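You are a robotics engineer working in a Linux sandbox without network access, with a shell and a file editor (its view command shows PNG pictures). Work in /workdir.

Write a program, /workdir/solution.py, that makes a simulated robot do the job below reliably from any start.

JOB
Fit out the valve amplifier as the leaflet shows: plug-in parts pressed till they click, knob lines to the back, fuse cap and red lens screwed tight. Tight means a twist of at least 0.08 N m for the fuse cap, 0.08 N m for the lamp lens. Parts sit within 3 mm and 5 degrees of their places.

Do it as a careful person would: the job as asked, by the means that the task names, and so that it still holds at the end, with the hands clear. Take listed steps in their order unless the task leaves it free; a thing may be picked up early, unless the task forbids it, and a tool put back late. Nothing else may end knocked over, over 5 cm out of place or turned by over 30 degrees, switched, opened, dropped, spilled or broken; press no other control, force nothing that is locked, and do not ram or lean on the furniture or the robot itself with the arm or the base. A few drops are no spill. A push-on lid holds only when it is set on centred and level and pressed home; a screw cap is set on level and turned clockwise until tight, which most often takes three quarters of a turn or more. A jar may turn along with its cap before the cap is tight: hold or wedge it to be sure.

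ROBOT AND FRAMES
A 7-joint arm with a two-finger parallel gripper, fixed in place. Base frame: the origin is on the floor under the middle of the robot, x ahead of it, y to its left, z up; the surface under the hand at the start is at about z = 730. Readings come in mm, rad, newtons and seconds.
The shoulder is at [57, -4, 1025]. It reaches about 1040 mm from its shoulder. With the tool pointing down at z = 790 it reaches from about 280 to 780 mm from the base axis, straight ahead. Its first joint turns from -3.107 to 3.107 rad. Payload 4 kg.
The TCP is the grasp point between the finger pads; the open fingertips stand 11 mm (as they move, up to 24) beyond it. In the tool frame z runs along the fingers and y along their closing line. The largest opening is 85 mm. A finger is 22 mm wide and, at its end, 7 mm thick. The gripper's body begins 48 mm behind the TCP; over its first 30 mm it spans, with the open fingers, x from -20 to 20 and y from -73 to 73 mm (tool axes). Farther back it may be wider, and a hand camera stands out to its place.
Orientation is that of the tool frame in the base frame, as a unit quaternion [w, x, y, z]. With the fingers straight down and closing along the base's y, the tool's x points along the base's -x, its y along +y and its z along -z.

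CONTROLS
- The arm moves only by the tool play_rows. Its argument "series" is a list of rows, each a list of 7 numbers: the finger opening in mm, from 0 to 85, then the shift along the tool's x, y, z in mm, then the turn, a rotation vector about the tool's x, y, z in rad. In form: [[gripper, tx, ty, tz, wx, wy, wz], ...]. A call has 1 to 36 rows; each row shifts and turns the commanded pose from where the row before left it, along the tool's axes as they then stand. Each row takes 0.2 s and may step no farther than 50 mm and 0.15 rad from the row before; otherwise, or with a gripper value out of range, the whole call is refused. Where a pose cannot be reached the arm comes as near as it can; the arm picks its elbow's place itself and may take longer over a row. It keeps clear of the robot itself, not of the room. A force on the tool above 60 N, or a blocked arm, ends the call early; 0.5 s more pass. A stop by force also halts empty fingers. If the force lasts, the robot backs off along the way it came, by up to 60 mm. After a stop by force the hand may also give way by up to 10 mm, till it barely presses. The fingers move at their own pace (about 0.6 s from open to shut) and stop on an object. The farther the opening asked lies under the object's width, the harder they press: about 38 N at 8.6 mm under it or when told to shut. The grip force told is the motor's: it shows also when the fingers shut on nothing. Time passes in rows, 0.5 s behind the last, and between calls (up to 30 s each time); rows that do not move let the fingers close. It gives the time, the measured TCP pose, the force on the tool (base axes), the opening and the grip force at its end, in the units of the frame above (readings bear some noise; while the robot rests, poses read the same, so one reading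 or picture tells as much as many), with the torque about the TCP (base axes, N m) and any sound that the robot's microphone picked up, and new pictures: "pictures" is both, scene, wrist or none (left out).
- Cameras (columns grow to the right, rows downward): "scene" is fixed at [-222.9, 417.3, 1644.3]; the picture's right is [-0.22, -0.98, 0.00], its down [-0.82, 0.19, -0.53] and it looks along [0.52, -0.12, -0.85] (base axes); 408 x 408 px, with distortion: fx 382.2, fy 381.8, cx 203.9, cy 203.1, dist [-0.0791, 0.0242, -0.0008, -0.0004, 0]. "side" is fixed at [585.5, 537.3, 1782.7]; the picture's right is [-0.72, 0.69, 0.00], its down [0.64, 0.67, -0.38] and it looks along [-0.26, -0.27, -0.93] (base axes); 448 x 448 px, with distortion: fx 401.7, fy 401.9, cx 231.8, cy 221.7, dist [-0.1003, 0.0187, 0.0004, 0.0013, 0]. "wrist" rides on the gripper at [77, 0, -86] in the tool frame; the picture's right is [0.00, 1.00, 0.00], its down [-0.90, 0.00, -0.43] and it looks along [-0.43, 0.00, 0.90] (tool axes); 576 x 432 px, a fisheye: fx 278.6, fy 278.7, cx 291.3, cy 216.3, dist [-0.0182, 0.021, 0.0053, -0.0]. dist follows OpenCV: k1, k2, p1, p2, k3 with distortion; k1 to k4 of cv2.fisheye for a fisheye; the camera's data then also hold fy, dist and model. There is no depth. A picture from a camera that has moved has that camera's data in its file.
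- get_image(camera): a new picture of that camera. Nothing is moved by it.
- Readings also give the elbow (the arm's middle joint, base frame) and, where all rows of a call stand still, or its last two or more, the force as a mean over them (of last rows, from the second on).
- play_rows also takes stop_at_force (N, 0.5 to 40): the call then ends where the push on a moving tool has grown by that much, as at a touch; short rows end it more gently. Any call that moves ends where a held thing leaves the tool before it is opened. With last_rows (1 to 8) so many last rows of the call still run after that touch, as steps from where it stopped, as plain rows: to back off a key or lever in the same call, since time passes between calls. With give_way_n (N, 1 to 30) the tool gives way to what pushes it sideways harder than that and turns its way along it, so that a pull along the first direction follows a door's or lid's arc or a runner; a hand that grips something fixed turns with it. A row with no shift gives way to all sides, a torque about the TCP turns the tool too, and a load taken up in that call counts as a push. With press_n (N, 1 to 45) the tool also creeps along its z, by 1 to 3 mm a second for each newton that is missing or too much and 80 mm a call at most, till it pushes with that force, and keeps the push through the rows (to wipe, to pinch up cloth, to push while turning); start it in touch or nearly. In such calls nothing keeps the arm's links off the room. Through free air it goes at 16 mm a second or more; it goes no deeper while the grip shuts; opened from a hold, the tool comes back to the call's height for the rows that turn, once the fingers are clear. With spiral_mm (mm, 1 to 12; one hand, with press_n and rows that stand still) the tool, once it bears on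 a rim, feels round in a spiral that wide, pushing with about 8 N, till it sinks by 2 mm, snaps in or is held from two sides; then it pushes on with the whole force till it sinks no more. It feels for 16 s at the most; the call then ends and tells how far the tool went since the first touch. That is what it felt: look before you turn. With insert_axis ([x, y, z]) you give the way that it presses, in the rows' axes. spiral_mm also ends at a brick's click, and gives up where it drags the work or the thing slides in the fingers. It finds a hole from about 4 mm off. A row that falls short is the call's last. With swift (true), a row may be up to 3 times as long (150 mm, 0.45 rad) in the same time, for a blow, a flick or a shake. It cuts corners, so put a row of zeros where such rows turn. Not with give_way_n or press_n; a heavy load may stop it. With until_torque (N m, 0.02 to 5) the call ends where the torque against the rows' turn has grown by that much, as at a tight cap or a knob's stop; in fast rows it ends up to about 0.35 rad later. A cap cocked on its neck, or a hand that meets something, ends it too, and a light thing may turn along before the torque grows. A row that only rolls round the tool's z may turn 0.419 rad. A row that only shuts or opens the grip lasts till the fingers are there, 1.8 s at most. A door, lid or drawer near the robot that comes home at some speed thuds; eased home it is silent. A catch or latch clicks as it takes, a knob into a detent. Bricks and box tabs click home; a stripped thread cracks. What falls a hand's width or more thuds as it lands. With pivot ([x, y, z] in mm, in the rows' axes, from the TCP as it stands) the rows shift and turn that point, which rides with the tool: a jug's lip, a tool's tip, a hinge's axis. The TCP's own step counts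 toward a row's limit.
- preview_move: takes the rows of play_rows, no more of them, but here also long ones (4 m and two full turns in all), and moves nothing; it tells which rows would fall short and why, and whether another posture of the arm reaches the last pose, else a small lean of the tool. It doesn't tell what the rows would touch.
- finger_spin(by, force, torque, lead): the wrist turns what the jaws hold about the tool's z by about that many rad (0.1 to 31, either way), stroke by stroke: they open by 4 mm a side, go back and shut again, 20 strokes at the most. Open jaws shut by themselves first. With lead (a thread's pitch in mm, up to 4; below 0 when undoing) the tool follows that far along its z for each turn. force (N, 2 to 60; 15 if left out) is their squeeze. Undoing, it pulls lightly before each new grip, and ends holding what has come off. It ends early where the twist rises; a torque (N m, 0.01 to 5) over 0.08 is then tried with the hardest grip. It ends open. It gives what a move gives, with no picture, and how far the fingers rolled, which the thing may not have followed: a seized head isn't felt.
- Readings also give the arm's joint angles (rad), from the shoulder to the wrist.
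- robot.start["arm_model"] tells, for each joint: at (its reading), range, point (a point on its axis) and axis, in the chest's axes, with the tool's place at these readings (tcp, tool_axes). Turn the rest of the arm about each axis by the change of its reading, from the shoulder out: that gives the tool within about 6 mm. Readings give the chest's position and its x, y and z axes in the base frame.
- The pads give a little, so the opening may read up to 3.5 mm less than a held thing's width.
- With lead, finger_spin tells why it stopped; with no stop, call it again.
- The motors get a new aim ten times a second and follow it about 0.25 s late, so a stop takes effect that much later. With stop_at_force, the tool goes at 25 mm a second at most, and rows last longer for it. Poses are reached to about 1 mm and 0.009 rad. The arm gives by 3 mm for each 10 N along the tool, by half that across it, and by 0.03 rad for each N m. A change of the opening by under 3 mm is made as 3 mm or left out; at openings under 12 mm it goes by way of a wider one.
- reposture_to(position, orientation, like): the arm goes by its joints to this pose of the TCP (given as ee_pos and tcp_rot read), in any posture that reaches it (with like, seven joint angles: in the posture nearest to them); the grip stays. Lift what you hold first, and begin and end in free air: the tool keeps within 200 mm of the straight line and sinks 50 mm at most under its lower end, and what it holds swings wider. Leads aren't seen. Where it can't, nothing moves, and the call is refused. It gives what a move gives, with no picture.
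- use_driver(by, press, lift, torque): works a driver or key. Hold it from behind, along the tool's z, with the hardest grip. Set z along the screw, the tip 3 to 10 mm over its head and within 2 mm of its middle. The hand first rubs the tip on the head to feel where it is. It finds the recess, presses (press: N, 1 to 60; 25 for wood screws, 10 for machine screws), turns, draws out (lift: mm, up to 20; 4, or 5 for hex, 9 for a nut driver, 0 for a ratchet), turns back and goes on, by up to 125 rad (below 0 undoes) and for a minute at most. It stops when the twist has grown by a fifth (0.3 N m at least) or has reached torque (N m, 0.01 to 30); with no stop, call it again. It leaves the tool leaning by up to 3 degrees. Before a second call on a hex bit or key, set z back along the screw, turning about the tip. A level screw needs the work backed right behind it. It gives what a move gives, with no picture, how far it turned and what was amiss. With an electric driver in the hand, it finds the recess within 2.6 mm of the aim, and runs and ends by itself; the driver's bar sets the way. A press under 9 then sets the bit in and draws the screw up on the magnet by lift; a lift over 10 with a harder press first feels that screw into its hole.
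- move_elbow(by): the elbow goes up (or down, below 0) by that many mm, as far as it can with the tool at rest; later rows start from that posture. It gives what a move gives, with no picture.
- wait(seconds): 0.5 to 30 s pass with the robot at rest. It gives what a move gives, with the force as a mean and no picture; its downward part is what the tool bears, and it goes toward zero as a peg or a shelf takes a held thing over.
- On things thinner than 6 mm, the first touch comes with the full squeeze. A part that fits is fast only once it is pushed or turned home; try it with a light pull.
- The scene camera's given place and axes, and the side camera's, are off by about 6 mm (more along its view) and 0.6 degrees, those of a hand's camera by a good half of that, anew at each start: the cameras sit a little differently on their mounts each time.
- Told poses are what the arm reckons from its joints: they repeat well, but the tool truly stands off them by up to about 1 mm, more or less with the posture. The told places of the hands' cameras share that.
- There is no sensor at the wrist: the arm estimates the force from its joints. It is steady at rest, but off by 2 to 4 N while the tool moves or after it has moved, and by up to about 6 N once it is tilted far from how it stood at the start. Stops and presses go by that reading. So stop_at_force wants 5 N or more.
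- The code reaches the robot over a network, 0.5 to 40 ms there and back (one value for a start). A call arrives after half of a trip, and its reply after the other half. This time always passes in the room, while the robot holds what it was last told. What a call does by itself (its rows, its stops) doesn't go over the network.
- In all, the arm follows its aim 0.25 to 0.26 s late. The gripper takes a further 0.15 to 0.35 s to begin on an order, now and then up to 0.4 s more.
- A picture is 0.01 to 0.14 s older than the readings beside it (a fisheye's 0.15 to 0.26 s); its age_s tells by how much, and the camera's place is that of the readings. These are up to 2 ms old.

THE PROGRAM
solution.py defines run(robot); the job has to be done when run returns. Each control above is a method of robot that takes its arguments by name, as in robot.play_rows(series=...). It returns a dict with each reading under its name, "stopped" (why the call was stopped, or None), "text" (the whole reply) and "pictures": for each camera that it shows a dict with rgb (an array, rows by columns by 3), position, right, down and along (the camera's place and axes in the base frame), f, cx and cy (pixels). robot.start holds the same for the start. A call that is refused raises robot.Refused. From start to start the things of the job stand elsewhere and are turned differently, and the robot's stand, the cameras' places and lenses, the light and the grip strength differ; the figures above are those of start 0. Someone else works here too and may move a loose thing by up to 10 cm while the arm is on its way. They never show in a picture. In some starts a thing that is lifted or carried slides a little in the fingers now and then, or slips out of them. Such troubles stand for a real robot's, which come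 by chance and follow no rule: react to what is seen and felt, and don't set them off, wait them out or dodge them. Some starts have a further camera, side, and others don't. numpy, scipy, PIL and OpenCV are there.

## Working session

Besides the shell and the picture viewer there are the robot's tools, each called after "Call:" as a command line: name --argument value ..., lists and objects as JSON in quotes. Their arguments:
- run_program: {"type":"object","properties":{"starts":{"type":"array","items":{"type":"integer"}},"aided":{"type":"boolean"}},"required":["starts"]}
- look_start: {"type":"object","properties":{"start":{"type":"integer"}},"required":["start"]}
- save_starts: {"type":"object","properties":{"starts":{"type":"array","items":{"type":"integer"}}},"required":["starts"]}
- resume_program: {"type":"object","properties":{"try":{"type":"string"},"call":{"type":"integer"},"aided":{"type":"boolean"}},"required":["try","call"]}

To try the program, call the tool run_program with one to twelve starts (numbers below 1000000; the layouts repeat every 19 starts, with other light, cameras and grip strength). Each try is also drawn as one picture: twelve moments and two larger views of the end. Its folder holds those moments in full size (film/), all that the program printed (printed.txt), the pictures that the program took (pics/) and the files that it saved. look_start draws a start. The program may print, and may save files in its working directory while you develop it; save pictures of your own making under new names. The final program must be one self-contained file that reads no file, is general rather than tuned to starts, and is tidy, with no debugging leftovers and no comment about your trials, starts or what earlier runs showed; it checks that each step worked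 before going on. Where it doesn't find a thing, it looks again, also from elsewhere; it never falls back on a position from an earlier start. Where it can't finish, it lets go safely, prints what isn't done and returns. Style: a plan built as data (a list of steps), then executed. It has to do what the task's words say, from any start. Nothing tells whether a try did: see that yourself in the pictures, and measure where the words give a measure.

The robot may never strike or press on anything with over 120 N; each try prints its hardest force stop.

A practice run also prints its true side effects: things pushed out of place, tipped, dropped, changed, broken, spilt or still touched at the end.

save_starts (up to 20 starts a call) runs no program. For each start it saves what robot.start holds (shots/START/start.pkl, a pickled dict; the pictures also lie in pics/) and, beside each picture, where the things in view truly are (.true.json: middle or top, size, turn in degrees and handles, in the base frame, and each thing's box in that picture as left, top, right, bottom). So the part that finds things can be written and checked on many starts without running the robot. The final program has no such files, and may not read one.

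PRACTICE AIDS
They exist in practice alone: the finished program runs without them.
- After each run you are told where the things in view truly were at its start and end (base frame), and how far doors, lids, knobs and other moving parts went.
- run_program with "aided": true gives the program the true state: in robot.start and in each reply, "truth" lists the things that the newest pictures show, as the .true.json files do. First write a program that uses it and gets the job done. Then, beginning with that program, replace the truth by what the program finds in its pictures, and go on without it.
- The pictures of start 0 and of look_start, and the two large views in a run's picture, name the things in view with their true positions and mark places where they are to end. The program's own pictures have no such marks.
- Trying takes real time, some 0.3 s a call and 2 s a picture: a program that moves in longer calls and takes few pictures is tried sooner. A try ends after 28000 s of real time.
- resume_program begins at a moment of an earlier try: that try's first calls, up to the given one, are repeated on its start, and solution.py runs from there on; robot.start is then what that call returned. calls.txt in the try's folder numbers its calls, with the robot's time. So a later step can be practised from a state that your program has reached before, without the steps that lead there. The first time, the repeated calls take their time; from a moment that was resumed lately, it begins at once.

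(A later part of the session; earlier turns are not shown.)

View /workdir/v/a.png

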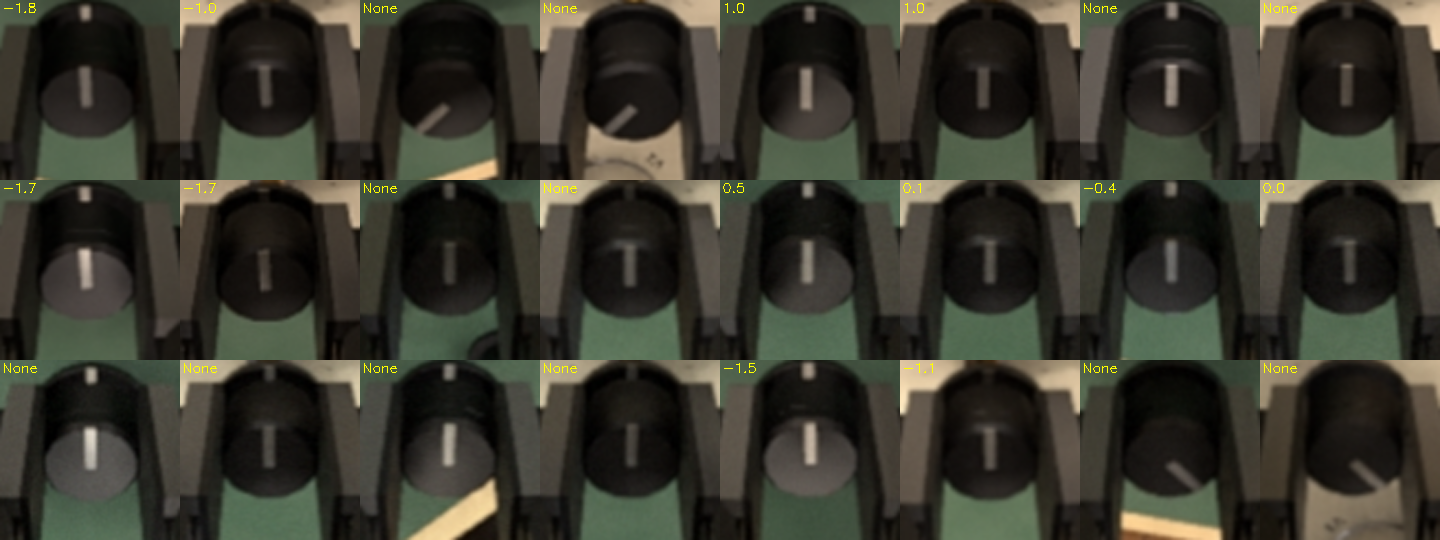

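```bash
cd /workdir; wc -l src/* dev/*; cat dev/build.sh
```

```text
   143 src/00_model.py
    73 src/10_parts.py
    30 src/15_seats.py
   343 src/20_arm.py
   191 src/30_camera.py
    49 src/35_look.py
   446 src/40_find.py
   299 src/50_plan.py
    87 src/60_bench.py
   218 src/70_fit.py
    25 dev/avg.py
    52 dev/base.py
     2 dev/build.sh
    34 dev/camlib.py
    16 dev/crops.py
    23 dev/e1.py
    12 dev/e2.py
    29 dev/e3.py
    53 dev/e4.py
    48 dev/e5.py
    12 dev/e6.py
    34 dev/e7.py
    25 dev/e8.py
    52 dev/fit0.py
    22 dev/gmm.py
     2 dev/he4.pkl
    26 dev/inhand0.py
    30 dev/k4.py
    84 dev/kin.py
    23 dev/label.py
    46 dev/learn.py
    48 dev/lib.py
    86 dev/logger.py
    18 dev/show.py
    18 dev/summ.py
    22 dev/survey_run.py
    25 dev/tfind.py
    16 dev/thand.py
    22 dev/tplan.py
    10 dev/truth.py
  2794 total
#!/bin/bash
cd /workdir; cat src/*.py "$@" > solution.py; python -c "import ast;ast.parse(open('solution.py').read())"; python -m pyflakes solution.py 2>/dev/null | grep -v redefinition | head
```

```bash
cd /workdir; cat src/00_model* src/10_parts* src/15_seats*
```

```text
"""Fits out the valve amplifier: finds the kit and its loose parts with the cameras, then sets each part
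in its place in the leaflet's order, checking every step.

Lengths are in mm. Unless said otherwise, places are in the kit's frame: the origin is under the middle
of the chassis, x runs to its right, y to its back and z up from the floor."""
import collections
import contextlib
import functools
import heapq
import itertools
import math
from dataclasses import dataclass, field, replace

import cv2
import numpy as np
from scipy.optimize import least_squares, minimize
from scipy.spatial import cKDTree
from scipy.spatial.transform import Rotation

UP = np.array([0.0, 0.0, 1.0])

# ---------------------------------------------------------------- the kit

TABLE_TOP, MAT_TOP, RACK_TOP, CHASSIS_TOP = 730.0, 742.0, 755.0, 793.0
BLOCKS = {  # x from, to, y from, to, z from, to
    'table': (-620, 1500, -222, 580, 690, TABLE_TOP),
    'mat': (-380, 380, -200, 333, TABLE_TOP, MAT_TOP),
    'rack': (-360, -210, -165, 95, MAT_TOP, RACK_TOP),
    'chassis': (-160, 160, -95, 95, MAT_TOP, CHASSIS_TOP),
    'left core': (-153, -87, 50, 74, CHASSIS_TOP, 849),
    'left bells': (-147, -93, 40, 84, CHASSIS_TOP, 845),
    'right core': (95, 149, 50, 74, CHASSIS_TOP, 843),
    'right bells': (101, 143, 41, 83, CHASSIS_TOP, 839),
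    'leaflet foot': (-208, 208, 138, 333, MAT_TOP, 745),
}
BLOCK_LO, BLOCK_HI = (np.array(list(BLOCKS.values()), float)[:, i::2] for i in (0, 1))
LEAFLET_FOOT, LEAFLET_NORMAL, LEAFLET_HALF, LEAFLET_TOP = np.array([0, 138, 743.0]), np.array([0, -0.872, 0.489]), 208, 1007
OTHER_THINGS = ((590, 1500, -222, 900, 730, 800), (-620, 1500, 420, 1200, 730, 900))


@dataclass(frozen=True)
class Socket:
    """A round fixture on the chassis: its middle, the height of its rim, its outer and inner radius."""
    x: float
    y: float
    rim: float
    outer: float
    inner: float = 0.0


CLAMPS = [Socket(x, 62, 805, 21, 18.3) for x in (-52, 0)]
RECTIFIER_SOCKET = Socket(56, 62, 804.6, 16.9, 10.3)
POWER_SOCKETS = [Socket(x, 2, 804.6, 16.9, 10.3) for x in (32, 88)]
SMALL_SOCKETS = [Socket(x, 2, 802, 11.9, 7.0) for x in (-128, -78, -28)]
SHAFTS = [Socket(x, -60, 808, 3) for x in (-128, -78, -28, 22, 72)]
LAMP_HOLDER = Socket(132, -68, 803.5, 7.7, 5.2)
FUSE_HOLDER = Socket(138, -12, 813, 6.7, 3.7)
WHITE_SOCKETS = SMALL_SOCKETS + POWER_SOCKETS + [RECTIFIER_SOCKET]
SOCKETS = CLAMPS + WHITE_SOCKETS + SHAFTS + [LAMP_HOLDER, FUSE_HOLDER]
RACK_HOLES = [(-230, -80, 7.2), (-285, -80, 7.2), (-340, -80, 7.2), (-245, -10, 10.7), (-330, -10, 10.7),
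              (-288, 63, 10.7), (-250, -143, 5.15), (-325, -143, 3.7)]


# ---------------------------------------------------------------- geometry

def unit(v):
    v = np.asarray(v, float)
    return v / (np.linalg.norm(v, axis=-1, keepdims=True) + 1e-12)


def turn(vector):
    """The rotation matrix of a rotation vector."""
    return Rotation.from_rotvec(vector).as_matrix()


def heading(azimuth, tilt=math.pi / 2):
    """The unit vector at this azimuth that is tilted so far from straight up."""
    return np.array([math.cos(azimuth) * math.sin(tilt), math.sin(azimuth) * math.sin(tilt), math.cos(tilt)])


def angle_between(a, b):
    return math.acos(np.clip(unit(a) @ unit(b), -1, 1))


def wrap(angle):
    return (angle + math.pi) % (2 * math.pi) - math.pi


def across(axis):
    """Two unit vectors at right angles to the axis; the first is the one that points upward most."""
    hint = UP if abs(axis[2]) < 0.999 else np.array([1.0, 0.0, 0.0])
    first = unit(hint - axis * (hint @ axis))
    return first, np.cross(axis, first)


@dataclass(frozen=True)
class Pose:
    """A frame: its origin p and its axes, the columns of R."""
    p: np.ndarray
    R: np.ndarray

    def __matmul__(self, other):
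        return Pose(self.p + self.R @ other.p, self.R @ other.R)

    def inverse(self):
        return Pose(-self.R.T @ self.p, self.R.T)

    def apply(self, points):
        return np.asarray(points, float) @ self.R.T + self.p

    def shifted(self, by):
        return Pose(self.p + by, self.R)

    def raised(self, by):
        return self.shifted(UP * by)

    def near(self, other, distance, angle):
        return np.linalg.norm(self.p - other.p) < distance and np.trace(self.R.T @ other.R) > 1 + 2 * math.cos(angle)


def floor_height(points):
    """The height of the highest fixed surface under each point."""
    xy = np.asarray(points, float)[..., None, :2]
    over = np.all((xy >= BLOCK_LO[:, :2]) & (xy <= BLOCK_HI[:, :2]), axis=-1)
    return np.where(over, BLOCK_HI[:, 2], 0.0).max(axis=-1)


def first_surface(origin, points):
    """For the rays from the origin through the points: how far along they first meet the fixed kit (1 is at the
    point), and the number of the block that they meet (that of the blocks' count for the leaflet, -1 for none)."""
    d = np.asarray(points, float) - origin
    d = np.where(np.abs(d) < 1e-9, 1e-9, d)
    reach, which = np.full(d.shape[:-1], np.inf), np.full(d.shape[:-1], -1)
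    for i, (lo, hi) in enumerate(zip(BLOCK_LO, BLOCK_HI)):
        a, b = (lo - origin) / d, (hi - origin) / d
        enter, leave = np.minimum(a, b).max(axis=-1), np.maximum(a, b).min(axis=-1)
        hit = (enter <= leave) & (enter > 0) & (enter < reach)
        reach, which = np.where(hit, enter, reach), np.where(hit, i, which)
    t = ((LEAFLET_FOOT - origin) @ LEAFLET_NORMAL) / (d @ LEAFLET_NORMAL + 1e-9)
    x, z = origin[0] + t * d[..., 0], origin[2] + t * d[..., 2]
    hit = (t > 0) & (t < reach) & (np.abs(x) < LEAFLET_HALF) & (z > MAT_TOP) & (z < LEAFLET_TOP)
    return np.where(hit, t, reach), np.where(hit, len(BLOCKS), which)


# ---------------------------------------------------------------- the parts

@dataclass(frozen=True, eq=False)
class Kind:
    """A kind of part. All are round; heights h count along the axis from the bottom end."""
    name: str
    length: float
    rest: tuple     # when it lies: the axis' angle from straight up in degrees, and the height of its middle
    drums: tuple    # (from h, to h, radius): cylinders that enclose it
    grips: tuple    # (from h, to h, radius): where the pads may hold it
    skin: tuple     # (material, h, r, h, r, ...): lines that, spun about the axis, give its look

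    @property
    def stands(self):
        """Whether it stands safely on its bottom."""
        return self.drums[0][2] > self.length / 5


CAPACITOR = Kind('capacitor', 55, (90, 17.5), ((0, 55, 17.5),), ((0, 55, 17.5),), (
    ('blue', 0, 0, 0, 17.5, 46.2, 17.5), ('stripe', 46.2, 17.5, 48, 17.5), ('blue', 48, 17.5, 55, 17.5, 55, 15.5),
    ('metal', 55, 15.5, 55, 0)))
RECTIFIER = Kind('rectifier valve', 110, (85, 20),
                 ((0, 11, 10), (11, 44, 16.7), (44, 54, 19), (54, 82, 21.5), (82, 98, 17.5), (98, 110, 12)),
                 ((11, 33, 16.5), (63, 71, 21.4)), (
    ('pins', 0, 0, 0, 9.5, 11, 9.5), ('brown', 11, 0, 11, 16.5, 33, 16.5, 33, 0), ('glass', 33, 13.5, 67, 21.3, 97, 13),
    ('stem', 33, 2.5, 47, 2.5), ('mica', 47.7, 0, 47.7, 10.5, 49.3, 10.5, 49.3, 8), ('plate', 49.3, 8, 82.5, 8),
    ('mica', 82.5, 8, 82.5, 10.5, 84, 10.5, 84, 0), ('getter', 97, 0, 97, 12.7, 110, 5.5, 110, 0)))
POWER_VALVE = Kind('power valve', 93, (92, 16), ((0, 11, 10), (11, 35, 16.5), (35, 86, 15), (86, 93, 12)),
                   ((11, 33, 16.5), (35, 83, 15)), (
    ('pins', 0, 0, 0, 9.5, 11, 9.5), ('black', 11, 0, 11, 16.3, 33, 16.3, 33, 0), ('glass', 33, 15, 83, 15),
    ('stem', 33, 2.5, 42.7, 2.5), ('mica', 42.7, 0, 42.7, 10, 44.3, 10, 44.3, 8), ('plate', 44.3, 8, 76.7, 8),
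    ('mica', 76.7, 8, 76.7, 10, 78.3, 10, 78.3, 0), ('getter', 83, 0, 83, 14.3, 93, 7, 93, 0)))
SMALL_VALVE = Kind('small valve', 55, (90, 10.6), ((0, 7, 6.2), (7, 50, 10.8), (50, 57, 8)), ((7, 46, 10.7),), (
    ('pins', 0, 0, 0, 6.5, 7, 6.5), ('glass', 7, 0, 7, 10.7, 46.5, 10.7), ('stem', 7, 2, 17.8, 2),
    ('mica', 17.8, 0, 17.8, 6.8, 19.3, 6.8, 19.3, 4.7), ('plate', 19.3, 4.7, 39.8, 4.7),
    ('mica', 39.8, 4.7, 39.8, 6.8, 41.3, 6.8, 41.3, 0), ('getter', 46.5, 0, 46.5, 9.8, 54.5, 4.7, 54.5, 0)))
SHIELD = Kind('valve shield', 64, (90, 14), ((0, 64, 14),), ((0, 64, 14),), (
    ('metal', 0, 13, 0, 14, 64, 14, 64, 7), ('hollow', 0, 12.6, 63, 12.6, 63, 0)))
LAMP = Kind('pilot lamp', 25, (95, 6), ((0, 9, 4.6), (9, 11, 6.3), (11, 25, 5.5)), ((11, 23, 5.5), (6, 14, 6.3), (1, 8, 4.5)), (
    ('brass', 0, 0, 0, 4.5, 9, 4.5, 9, 6.3, 11, 6.3, 11, 0), ('frosted', 11, 5.5, 21, 5.5, 24, 3.5, 25, 0)))
FUSE = Kind('fuse', 32, (90, 3.1), ((0, 32, 3.1),), ((0, 32, 3.1),), (
    ('metal', 0, 0, 0, 3.1, 6, 3.1), ('glass', 6, 2.9, 26, 2.9), ('metal', 26, 3.1, 32, 3.1, 32, 0)))
LENS = Kind('lamp lens', 30, (90, 11.5), ((0, 26, 11.5), (26, 30, 9)), ((0, 22, 11.5),), (
    ('red', 0, 8.5, 0, 11.5, 22, 11.5, 27, 8.5, 30, 3, 30, 0), ('dark red', 0, 8.3, 21, 8.3, 21, 0)))
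FUSE_CAP = Kind('fuse cap', 22, (90, 11), ((0, 22, 11.1),), ((0, 22, 11),), (
    ('black', 0, 7.5, 0, 11, 22, 11, 22, 0), ('hollow', 0, 7.3, 19, 7.3, 19, 0)))
KNOB = Kind('control knob', 19, (100, 11.3), ((0, 3, 13), (3, 19, 10)), ((3, 19, 10),), (
    ('black', 0, 3.5, 0, 13, 3, 13, 3, 10, 19, 10, 19, 0), ('hollow', 0, 3.3, 12, 3.3, 12, 0)))


@dataclass(frozen=True, eq=False)
class Part:
    """A part where it is thought to be: its middle, its axis from bottom to top, and how well it fits the pictures."""
    kind: Kind
    middle: np.ndarray
    axis: np.ndarray
    score: float = 0.0
    line: float = None  # the azimuth of an upright knob's line

    def at(self, h):
        return self.middle + (h - self.kind.length / 2) * self.axis

    def moved(self, pose):
        return replace(self, middle=pose.apply(self.middle), axis=pose.R @ self.axis)

    def balls(self):
        """Points all over its outside."""
        a, b = across(self.axis)
        ring = np.array([a * math.cos(t) + b * math.sin(t) for t in np.arange(12) * math.pi / 6])
        return balls([self.at(h) + r * ring for lo, hi, r in self.kind.drums
                      for h in np.linspace(lo, hi, 2 + int((hi - lo) / 8))], 0)



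@dataclass(frozen=True, eq=False)
class Seat:
    """Where a part belongs: the height of its bottom when it is home and when it may first touch, and the push
    that it needs."""
    name: str
    kind: Kind
    socket: Socket
    home: float
    entry: float
    push: float

    @property
    def threaded(self):
        return self.kind in (LENS, FUSE_CAP)

    @property
    def part(self):
        middle = np.array([self.socket.x, self.socket.y, self.home + self.kind.length / 2])
        return Part(self.kind, middle, UP, line=math.pi / 2 if self.kind is KNOB else None)


LEAFLET = (  # in its order: kind, sockets, home, entry, push
    (CAPACITOR, CLAMPS, 793, 805, 25), (RECTIFIER, [RECTIFIER_SOCKET], 794.5, 805, 25), (POWER_VALVE, POWER_SOCKETS, 794.5, 805, 25),
    (SMALL_VALVE, SMALL_SOCKETS, 795, 802, 18), (SHIELD, SMALL_SOCKETS, 794, 852, 18), (LAMP, [LAMP_HOLDER], 794.5, 803.5, 7),
    (FUSE, [FUSE_HOLDER], 793, 813, 7), (LENS, [LAMP_HOLDER], 798, 820, 6), (FUSE_CAP, [FUSE_HOLDER], 807, 826, 6),
    (KNOB, SHAFTS, 795.5, 808, 18))
SEATS = [Seat(f'{kind.name} {i + 1}' if len(sockets) > 1 else kind.name, kind, socket, *rest)
         for kind, sockets, *rest in LEAFLET for i, socket in enumerate(sockets)]
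```

```bash
cd /workdir; cat src/20_arm*
```

```text
# ---------------------------------------------------------------- the arm's shape and reach

SHOULDER = np.array([60.0, 0.0, 1024.8])
UPPER_ARM, FOREARM, HAND = 420.8, 314.3, 309.5
MAST, MAST_ROOM = np.array([-62.0, 156.0]), 110.0
JOINT_LO = np.array([-3.054, -2.199, -3.054, 0.035, -3.054, -2.042, -3.054])
JOINT_HI = np.array([3.054, 2.199, 3.054, 2.531, 3.054, 2.042, 3.054])
SWIVELS = np.radians(np.arange(-64, 65, 8))
WIDEST = 85.0
CAMERA_MOUNT = Pose(np.array([77.0, 0.0, -86.0]),
                    np.column_stack([[0, 1, 0], unit([-0.9034, 0, -0.429]), unit([-0.429, 0, 0.9034])]))


def about_z(a):
    c, s, o = np.cos(a), np.sin(a), np.zeros_like(a)
    return np.stack([c, -s, o, s, c, o, o, o, o + 1], -1).reshape(np.shape(a) + (3, 3))


def about_y(a):
    c, s, o = np.cos(a), np.sin(a), np.zeros_like(a)
    return np.stack([c, o, s, o, o + 1, o, -s, o, c], -1).reshape(np.shape(a) + (3, 3))


def forward(q):
    """The TCP, the tool's axes, the elbow and the wrist, in the base frame, for rows of joint angles."""
    q = np.asarray(q, float)
    upper = about_z(q[..., 0]) @ about_y(q[..., 1])
    fore = upper @ about_z(-q[..., 2]) @ about_y(q[..., 3])
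    tool = fore @ about_z(-q[..., 4]) @ about_y(q[..., 5]) @ about_z(math.pi - q[..., 6])
    elbow = SHOULDER + UPPER_ARM * upper[..., 2]
    wrist = elbow + FOREARM * fore[..., 2]
    return wrist + HAND * tool[..., 2], tool, elbow, wrist


def postures(pose):
    """All postures for a tool pose in the base frame, always in the same order, and how awkward each is
    (infinitely so beyond a joint's range)."""
    wrist = pose.p - HAND * pose.R[:, 2] - SHOULDER
    d = np.linalg.norm(wrist)
    count = 4 * len(SWIVELS)
    if not UPPER_ARM - FOREARM < d < UPPER_ARM + FOREARM - 2:
        return np.zeros((count, 7)), np.full(count, np.inf)
    along = (UPPER_ARM ** 2 - FOREARM ** 2 + d * d) / (2 * d)
    up, side = across(wrist / d)
    elbow = along * wrist / d + math.sqrt(UPPER_ARM ** 2 - along ** 2) * (
        np.outer(np.cos(SWIVELS), up) + np.outer(np.sin(SWIVELS), side))
    elbow = np.tile(elbow, (4, 1))
    lean, flip = np.repeat([1, 1, -1, -1], len(SWIVELS)), np.repeat([1, -1, 1, -1], len(SWIVELS))
    q1 = np.arctan2(lean * elbow[:, 1], lean * elbow[:, 0])
    q2 = lean * np.arccos(np.clip(elbow[:, 2] / UPPER_ARM, -1, 1))
    upper = about_z(q1) @ about_y(q2)
    fore = np.einsum('nji,nj->ni', upper, (wrist - elbow) / FOREARM)
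    q3, q4 = -np.arctan2(fore[:, 1], fore[:, 0]), np.arccos(np.clip(fore[:, 2], -1, 1))
    m = (upper @ about_z(-q3) @ about_y(q4)).transpose(0, 2, 1) @ pose.R @ np.diag([-1.0, -1.0, 1.0])
    q5, q7 = -np.arctan2(flip * m[:, 1, 2], flip * m[:, 0, 2]), -np.arctan2(flip * m[:, 2, 1], -flip * m[:, 2, 0])
    q6 = flip * np.arccos(np.clip(m[:, 2, 2], -1, 1))
    q = np.column_stack([q1, q2, q3, q4, q5, q6, q7])
    room = np.minimum(q - JOINT_LO, JOINT_HI - q) / [1, 1, 1, 0.4, 1, 0.6, 1]
    room = room.min(axis=1)
    from_mast = np.linalg.norm(np.linspace(elbow, wrist, 5)[..., :2] + SHOULDER[:2] - MAST, axis=-1).min(axis=0) - MAST_ROOM
    cost = (0.6 * np.abs(np.tile(SWIVELS, 4)) + 0.3 * np.abs(q3) + 0.1 * np.abs(q5) + 4 * np.maximum(0, 0.5 - room)
            + 3 * np.maximum(0, 0.25 - np.abs(q6)) + np.maximum(0, 1.5 - from_mast / 40))
    return q, np.where((room > 0.15) & (np.abs(q3) < 1.7) & (from_mast > 20), cost, np.inf)


def finger_tip(gap):
    """How far the fingertips stand beyond the TCP at this opening."""
    return math.sqrt(57.5 ** 2 - (gap / 2 - 5.5) ** 2) - 33


def box_skin(lo, hi, step):
    grid = np.stack(np.meshgrid(*[np.linspace(a, b, math.ceil((b - a) / step) + 1) for a, b in zip(lo, hi)]), -1)
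    grid = grid.reshape(-1, 3)
    return grid[np.any(np.isclose(grid, lo) | np.isclose(grid, hi), axis=1)]


def balls(points, radius):
    points = np.asarray(points, float).reshape(-1, 3)
    return np.column_stack([points, np.full(len(points), float(radius))])


@functools.lru_cache(maxsize=None)
def hand_pieces(gap):
    """The hand at this opening, as convex pieces that are sets of balls (x, y, z, radius) in the tool frame."""
    tip, half = finger_tip(gap), gap / 2
    pieces = []
    for side in (1, -1):
        finger, knuckle = [], []
        for depth in (0, 3, 7, 11, 15, 20, 25, 31, 37, 42, 47, 54):
            thick = np.interp(depth, [0, 7, 13, 37, 42, 47], [7.5, 10, 13, 14.5, 22, 31])
            width = 11 if depth < 40 else 13.5
            rim = box_skin([-width, half, 0], [width, half + thick, 1], 4.5)
            rim = rim[rim[:, 2] == 0]
            if depth:
                rim = rim[(np.abs(rim[:, 0]) == width) | (rim[:, 1] == half) | np.isclose(rim[:, 1], half + thick)]
            (finger if depth < 40 else knuckle).append(rim + [0, 0, tip - depth])
        bend = [np.interp(gap, [0, 40, 85], values) for values in ([51, 57, 62], [-62, -75, -85])]
        links = [([half + 25, tip - 52], bend, (-6, 6), 10), (bend, [32, -92], (-6, 6), 10),
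                 ([half + 9, tip - 46], [15, -85], (-13, 0, 13), 7.5)]
        new = [balls(np.vstack(finger), 0), balls(np.vstack(knuckle), 1)]
        for a, b, xs, radius in links:
            new.append(balls([[x, *yz] for x in xs for yz in np.linspace(a, b, 6)], radius))
        pieces += [piece * [1, side, 1, 1] for piece in new]
    for lo, hi in (((-19.5, -40, -100), (19.5, 40, -68)), ((-19.5, -25, -68), (19.5, 25, -48)),
                   ((-53, -16, -117), (-31, 16, -80)), ((37, -13, -115), (95, 13, -80)), ((37, -45, -162), (76, 45, -140))):
        pieces.append(balls(box_skin(lo, hi, 13), 4))
    ring = np.linspace(0, 2 * math.pi, 16, endpoint=False)
    pieces.append(balls(np.column_stack([33 * np.cos(ring), 33 * np.sin(ring), np.full(16, -98)]), 9))
    pieces.append(balls([[0, 0, z] for z in range(-130, -231, -20)], 46))
    pieces.append(balls([[0, 0, z] for z in range(-250, -311, -20)], 65))
    return pieces


@functools.lru_cache(maxsize=None)
def hand_balls(gap, coarse=False):
    """The whole hand as one set of balls; the coarse set has fewer and larger ones."""
    fine = np.vstack(hand_pieces(gap))
    if not coarse:
        return fine
    _, cell = np.unique(np.floor(fine[:, :3] / 18), axis=0, return_inverse=True)
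    merged = []
    for i in range(cell.max() + 1):
        group = fine[cell.ravel() == i]
        middle = (group[:, :3].min(axis=0) + group[:, :3].max(axis=0)) / 2
        merged.append([*middle, (np.linalg.norm(group[:, :3] - middle, axis=1) + group[:, 3]).max()])
    return np.array(merged)


class Obstacles:
    """Parts and further boxes, and what of the fixed kit rises above a height, to measure clearances against."""

    def __init__(self, parts=(), boxes=(), above=0.0):
        boxes = np.array([box for box in (*BLOCKS.values(), *OTHER_THINGS, *boxes) if box[5] > above], float).reshape(-1, 6)
        self.lo, self.hi = boxes[:, 0::2], boxes[:, 1::2]
        self.leaflet = above < LEAFLET_TOP
        drums = [[s.x, s.y, CHASSIS_TOP, *UP, s.rim - CHASSIS_TOP, s.outer] for s in SOCKETS if s.rim > above]
        drums += [[s.x, s.y, CHASSIS_TOP, *UP, 3, s.outer + 3.5] for s in SMALL_SOCKETS + SHAFTS + [LAMP_HOLDER] if s.rim > above]
        drums += [[*part.at(a), *part.axis, b - a, r] for part in parts for a, b, r in part.kind.drums]
        self.drums = np.array(drums, float).reshape(-1, 8)
        ends = self.drums[:, :3], self.drums[:, :3] + self.drums[:, 3:6] * self.drums[:, 6:7]
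        bulge = self.drums[:, 7:] * np.sqrt(np.maximum(1 - self.drums[:, 3:6] ** 2, 0))
        self.drum_lo, self.drum_hi = np.minimum(*ends) - bulge, np.maximum(*ends) + bulge

    def clearance(self, spheres, enough=30.0):
        """The least distance of the balls from any obstacle, or `enough` if that is less."""
        p, r = np.ascontiguousarray(spheres[:, :3].T), spheres[:, 3]
        least = enough
        if self.leaflet:
            behind = np.maximum(LEAFLET_NORMAL @ p - LEAFLET_NORMAL @ LEAFLET_FOOT, np.maximum(np.abs(p[0]) - LEAFLET_HALF, p[2] - LEAFLET_TOP))
            least = min(least, (behind - r).min())
        p_lo, p_hi = p - r - enough, p + r + enough
        lo, hi = p_lo.min(axis=1), p_hi.max(axis=1)

        def near(lows, highs):
            for i in np.flatnonzero(np.all((lows < hi) & (highs > lo), axis=1)):
                j = np.flatnonzero(p_lo[2] < highs[i, 2])
                yield i, p[:, j], r[j]

        for i, q, radius in near(self.lo, self.hi):
            d = np.maximum(self.lo[i, :, None] - q, q - self.hi[i, :, None])
            least = min(least, (np.sqrt((np.maximum(d, 0) ** 2).sum(axis=0)) + np.minimum(d.max(axis=0), 0) - radius).min())
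        for i, q, radius in near(self.drum_lo, self.drum_hi):
            q = q - self.drums[i, :3, None]
            h = self.drums[i, 3:6] @ q
            a, b = np.sqrt(np.maximum((q * q).sum(axis=0) - h * h, 0)) - self.drums[i, 7], np.maximum(-h, h - self.drums[i, 6])
            least = min(least, (np.hypot(np.maximum(a, 0), np.maximum(b, 0)) + np.minimum(np.maximum(a, b), 0) - radius).min())
        return least


def placed(spheres, pose):
    return np.column_stack([pose.apply(spheres[:, :3]), spheres[:, 3]])


# ---------------------------------------------------------------- moving the arm

class Trouble(Exception):
    """A move or a step did not go as planned."""


class Refusal(Trouble):
    """The robot would not make a move."""


class Arm:
    """Moves the tool in the kit's frame and keeps the newest readings."""

    def __init__(self, robot):
        self.robot = robot
        self.kit = Pose(np.zeros(3), np.eye(3))
        self.reading = robot.start
        self.opening = None
        self.barred = []  # tool poses that have proved not to work
        self.random = np.random.default_rng(0)

    @property
    def pose(self):
        w, x, y, z = self.reading['tcp_rot']
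        return self.kit.inverse() @ Pose(np.array(self.reading['ee_pos'], float), Rotation.from_quat([x, y, z, w]).as_matrix())

    @property
    def joints(self):
        return np.array(self.reading['joint angles'], float)

    @property
    def gap(self):
        return float(self.reading['finger_gap'])

    @property
    def shoulder(self):
        return self.kit.inverse().apply(SHOULDER)

    def call(self, name, **arguments):
        try:
            self.reading = getattr(self.robot, name)(**arguments)
        except self.robot.Refused as refusal:
            raise Refusal(f'{name} was refused: {refusal}') from refusal
        return self.reading

    def posture(self, poses, near=None):
        """The easiest posture for the first pose from which the arm passes smoothly through the others, and its
        cost; None and infinity if there is none."""
        if any(pose.near(barred, 12, 0.13) for pose in poses for barred in self.barred):
            return None, math.inf
        first, cost = postures(self.kit @ poses[0])
        last = first
        for pose in poses[1:]:
            if not np.isfinite(cost).any():
                break
            q, more = postures(self.kit @ pose)
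            cost = np.where(np.abs(q - last).max(axis=1) < 0.9, np.maximum(cost, more), np.inf)
            last = q
        if not np.isfinite(cost).any():
            return None, math.inf
        best = np.argmin(cost if near is None else cost + 0.12 * np.abs(first - near).sum(axis=1))
        return first[best], float(cost[best])

    def pose_at(self, q):
        return self.kit.inverse() @ Pose(*forward(q)[:2])

    def body_clearance(self, q, obstacles, load, enough, gap=None):
        """The clearance of forearm, hand and load (balls in the tool frame) over rows of joint angles."""
        tcp, tool, elbow, wrist = forward(q)
        hand = np.vstack([hand_balls(round(self.gap if gap is None else gap), coarse=True), *load])
        points = np.einsum('nij,mj->nmi', tool, hand[:, :3]) + tcp[:, None]
        forearm = elbow[:, None] + (wrist - elbow)[:, None] * np.linspace(0, 1, 6)[:, None]
        column = np.hypot(points[..., 0] - SHOULDER[0], points[..., 1]) - hand[:, 3] - 80
        mast = np.linalg.norm(forearm[..., :2] - MAST, axis=-1) - MAST_ROOM
        points = self.kit.inverse().apply(np.concatenate([points, forearm], axis=1))
        radii = np.tile(np.append(hand[:, 3], np.full(6, 65.0)), len(q))
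        return min(column.min(), mast.min(), obstacles.clearance(np.column_stack([points.reshape(-1, 3), radii]), enough))

    def route(self, goal, obstacles, load, margin):
        """Postures that lead to the goal along straight lines in joint space, clear of the obstacles. A load
        is kept over the table."""
        start = self.joints
        margins = [self.body_clearance(q[None], obstacles, load, margin) - 1 for q in (start, goal)]
        if min(margins) < 3:
            return None
        margin = min(margins)
        ends = [self.pose_at(start), self.pose_at(goal)]
        front = min(-175, ends[0].p[1], ends[1].p[1]) - 12

        def free(a, b):
            q = np.linspace(a, b, 2 + int(np.abs(b - a) @ [40, 40, 30, 35, 20, 20, 8] / 1.2))
            if load and self.kit.inverse().apply(forward(q)[0])[:, 1].min() < front:
                return False
            return all(self.body_clearance(q[i:i + 12], obstacles, load, margin + 1) >= margin for i in range(0, len(q), 12))

        def between(share, rise):
            q = start + share * (goal - start)
            aim = ends[0].p + share * (ends[1].p - ends[0].p) + [0, self.random.uniform(-0.5, 0.1) * rise, rise]
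            options, cost = postures(Pose(self.kit.apply(aim), forward(q)[1]))
            return options[np.argmin(np.abs(options - q).sum(axis=1) + cost)] if np.isfinite(cost).any() else q

        if free(start, goal):
            return [goal]
        for attempt in range(150):
            rise = self.random.uniform(0, 30 + 4 * min(attempt, 60))
            count = 1 + attempt % 3
            shares = [self.random.uniform(0.2, 0.8)] if count == 1 else np.linspace(0, 1, count) * 0.9 + self.random.uniform(0, 0.1)
            way = [start, *(between(share, rise) for share in shares), goal]
            if all(free(a, b) for a, b in zip(way, way[1:])):
                return way[1:]
        return None

    def make_room(self, obstacles, load=(), opening=None):
        """Rises until the hand is clear of everything, also at the given opening, which it then takes."""
        gaps = [self.gap] if opening is None else np.linspace(self.gap, opening, 3)
        for _ in range(10):
            room = min(self.body_clearance(self.joints[None], obstacles, load, 10, gap) for gap in gaps)
            if room > 6 or self.slide(self.pose.raised(15), stop_at_force=12):
                break
        if opening is not None:
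            self.grip(opening)

    def travel(self, pose, posture, obstacles, load=(), margin=14.0):
        """Goes through free air, by the joints, to the pose in the given posture."""
        self.make_room(obstacles, load)
        way = self.route(posture, obstacles, load, margin)
        while way:
            q = way[0]
            tcp = forward(np.linspace(self.joints, q, 21))[0]
            sag = min(tcp[0, 2], tcp[-1, 2]) - tcp[:, 2].min()
            direct = sag < 30 and np.linalg.norm(tcp - np.linspace(tcp[0], tcp[-1], 21), axis=1).max() < 140
            if direct and self.swing(Pose(*forward(q)[:2]) if way[1:] else self.kit @ pose, q):
                way.pop(0)
            else:
                way = [(self.joints + q) / 2, *way] if np.abs(q - self.joints).max() > 0.25 and len(way) < 10 else None
        if way is None:
            self.barred.append(pose)
            raise Trouble('there is no free way')

    def swing(self, target, q):
        """Moves the joints to a pose in the base frame. Returns whether the robot agreed to."""
        x, y, z, w = Rotation.from_matrix(target.R).as_quat().tolist()
        try:
            self.call('reposture_to', position=target.p.tolist(), orientation=[w, x, y, z], like=q.tolist())
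        except Refusal:
            return False
        if self.reading['stopped'] or np.linalg.norm(self.reading['ee_pos'] - target.p) > 5:
            raise Trouble(f'the arm stopped on its way: {self.reading["stopped"]}')
        return True

    def rows_to(self, pose, step, swing=0.12):
        now = self.pose
        shift, spin = pose.p - now.p, Rotation.from_matrix(now.R.T @ pose.R).as_rotvec()
        n = max(1, math.ceil(np.linalg.norm(shift) / step), math.ceil(np.linalg.norm(spin) / swing))
        return [[self.opening, *((now.R @ turn(spin * i / n)).T @ shift / n).tolist(), *(spin / n).tolist()] for i in range(n)]

    def slide(self, pose, step=20.0, **options):
        """Goes straight to the pose; returns why it stopped early, or None."""
        rows = self.rows_to(pose, step)
        for i in range(0, len(rows), 36):
            if self.call('play_rows', series=rows[i:i + 36], **options)['stopped']:
                return self.reading['stopped']
        return 'it fell short' if np.linalg.norm(self.pose.p - pose.p) > 4 else None

    def grip(self, opening):
        opening = float(np.clip(opening, 0, WIDEST))
        if opening != self.opening:
            self.opening = opening
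            self.call('play_rows', series=[[self.opening, 0, 0, 0, 0, 0, 0]])
```

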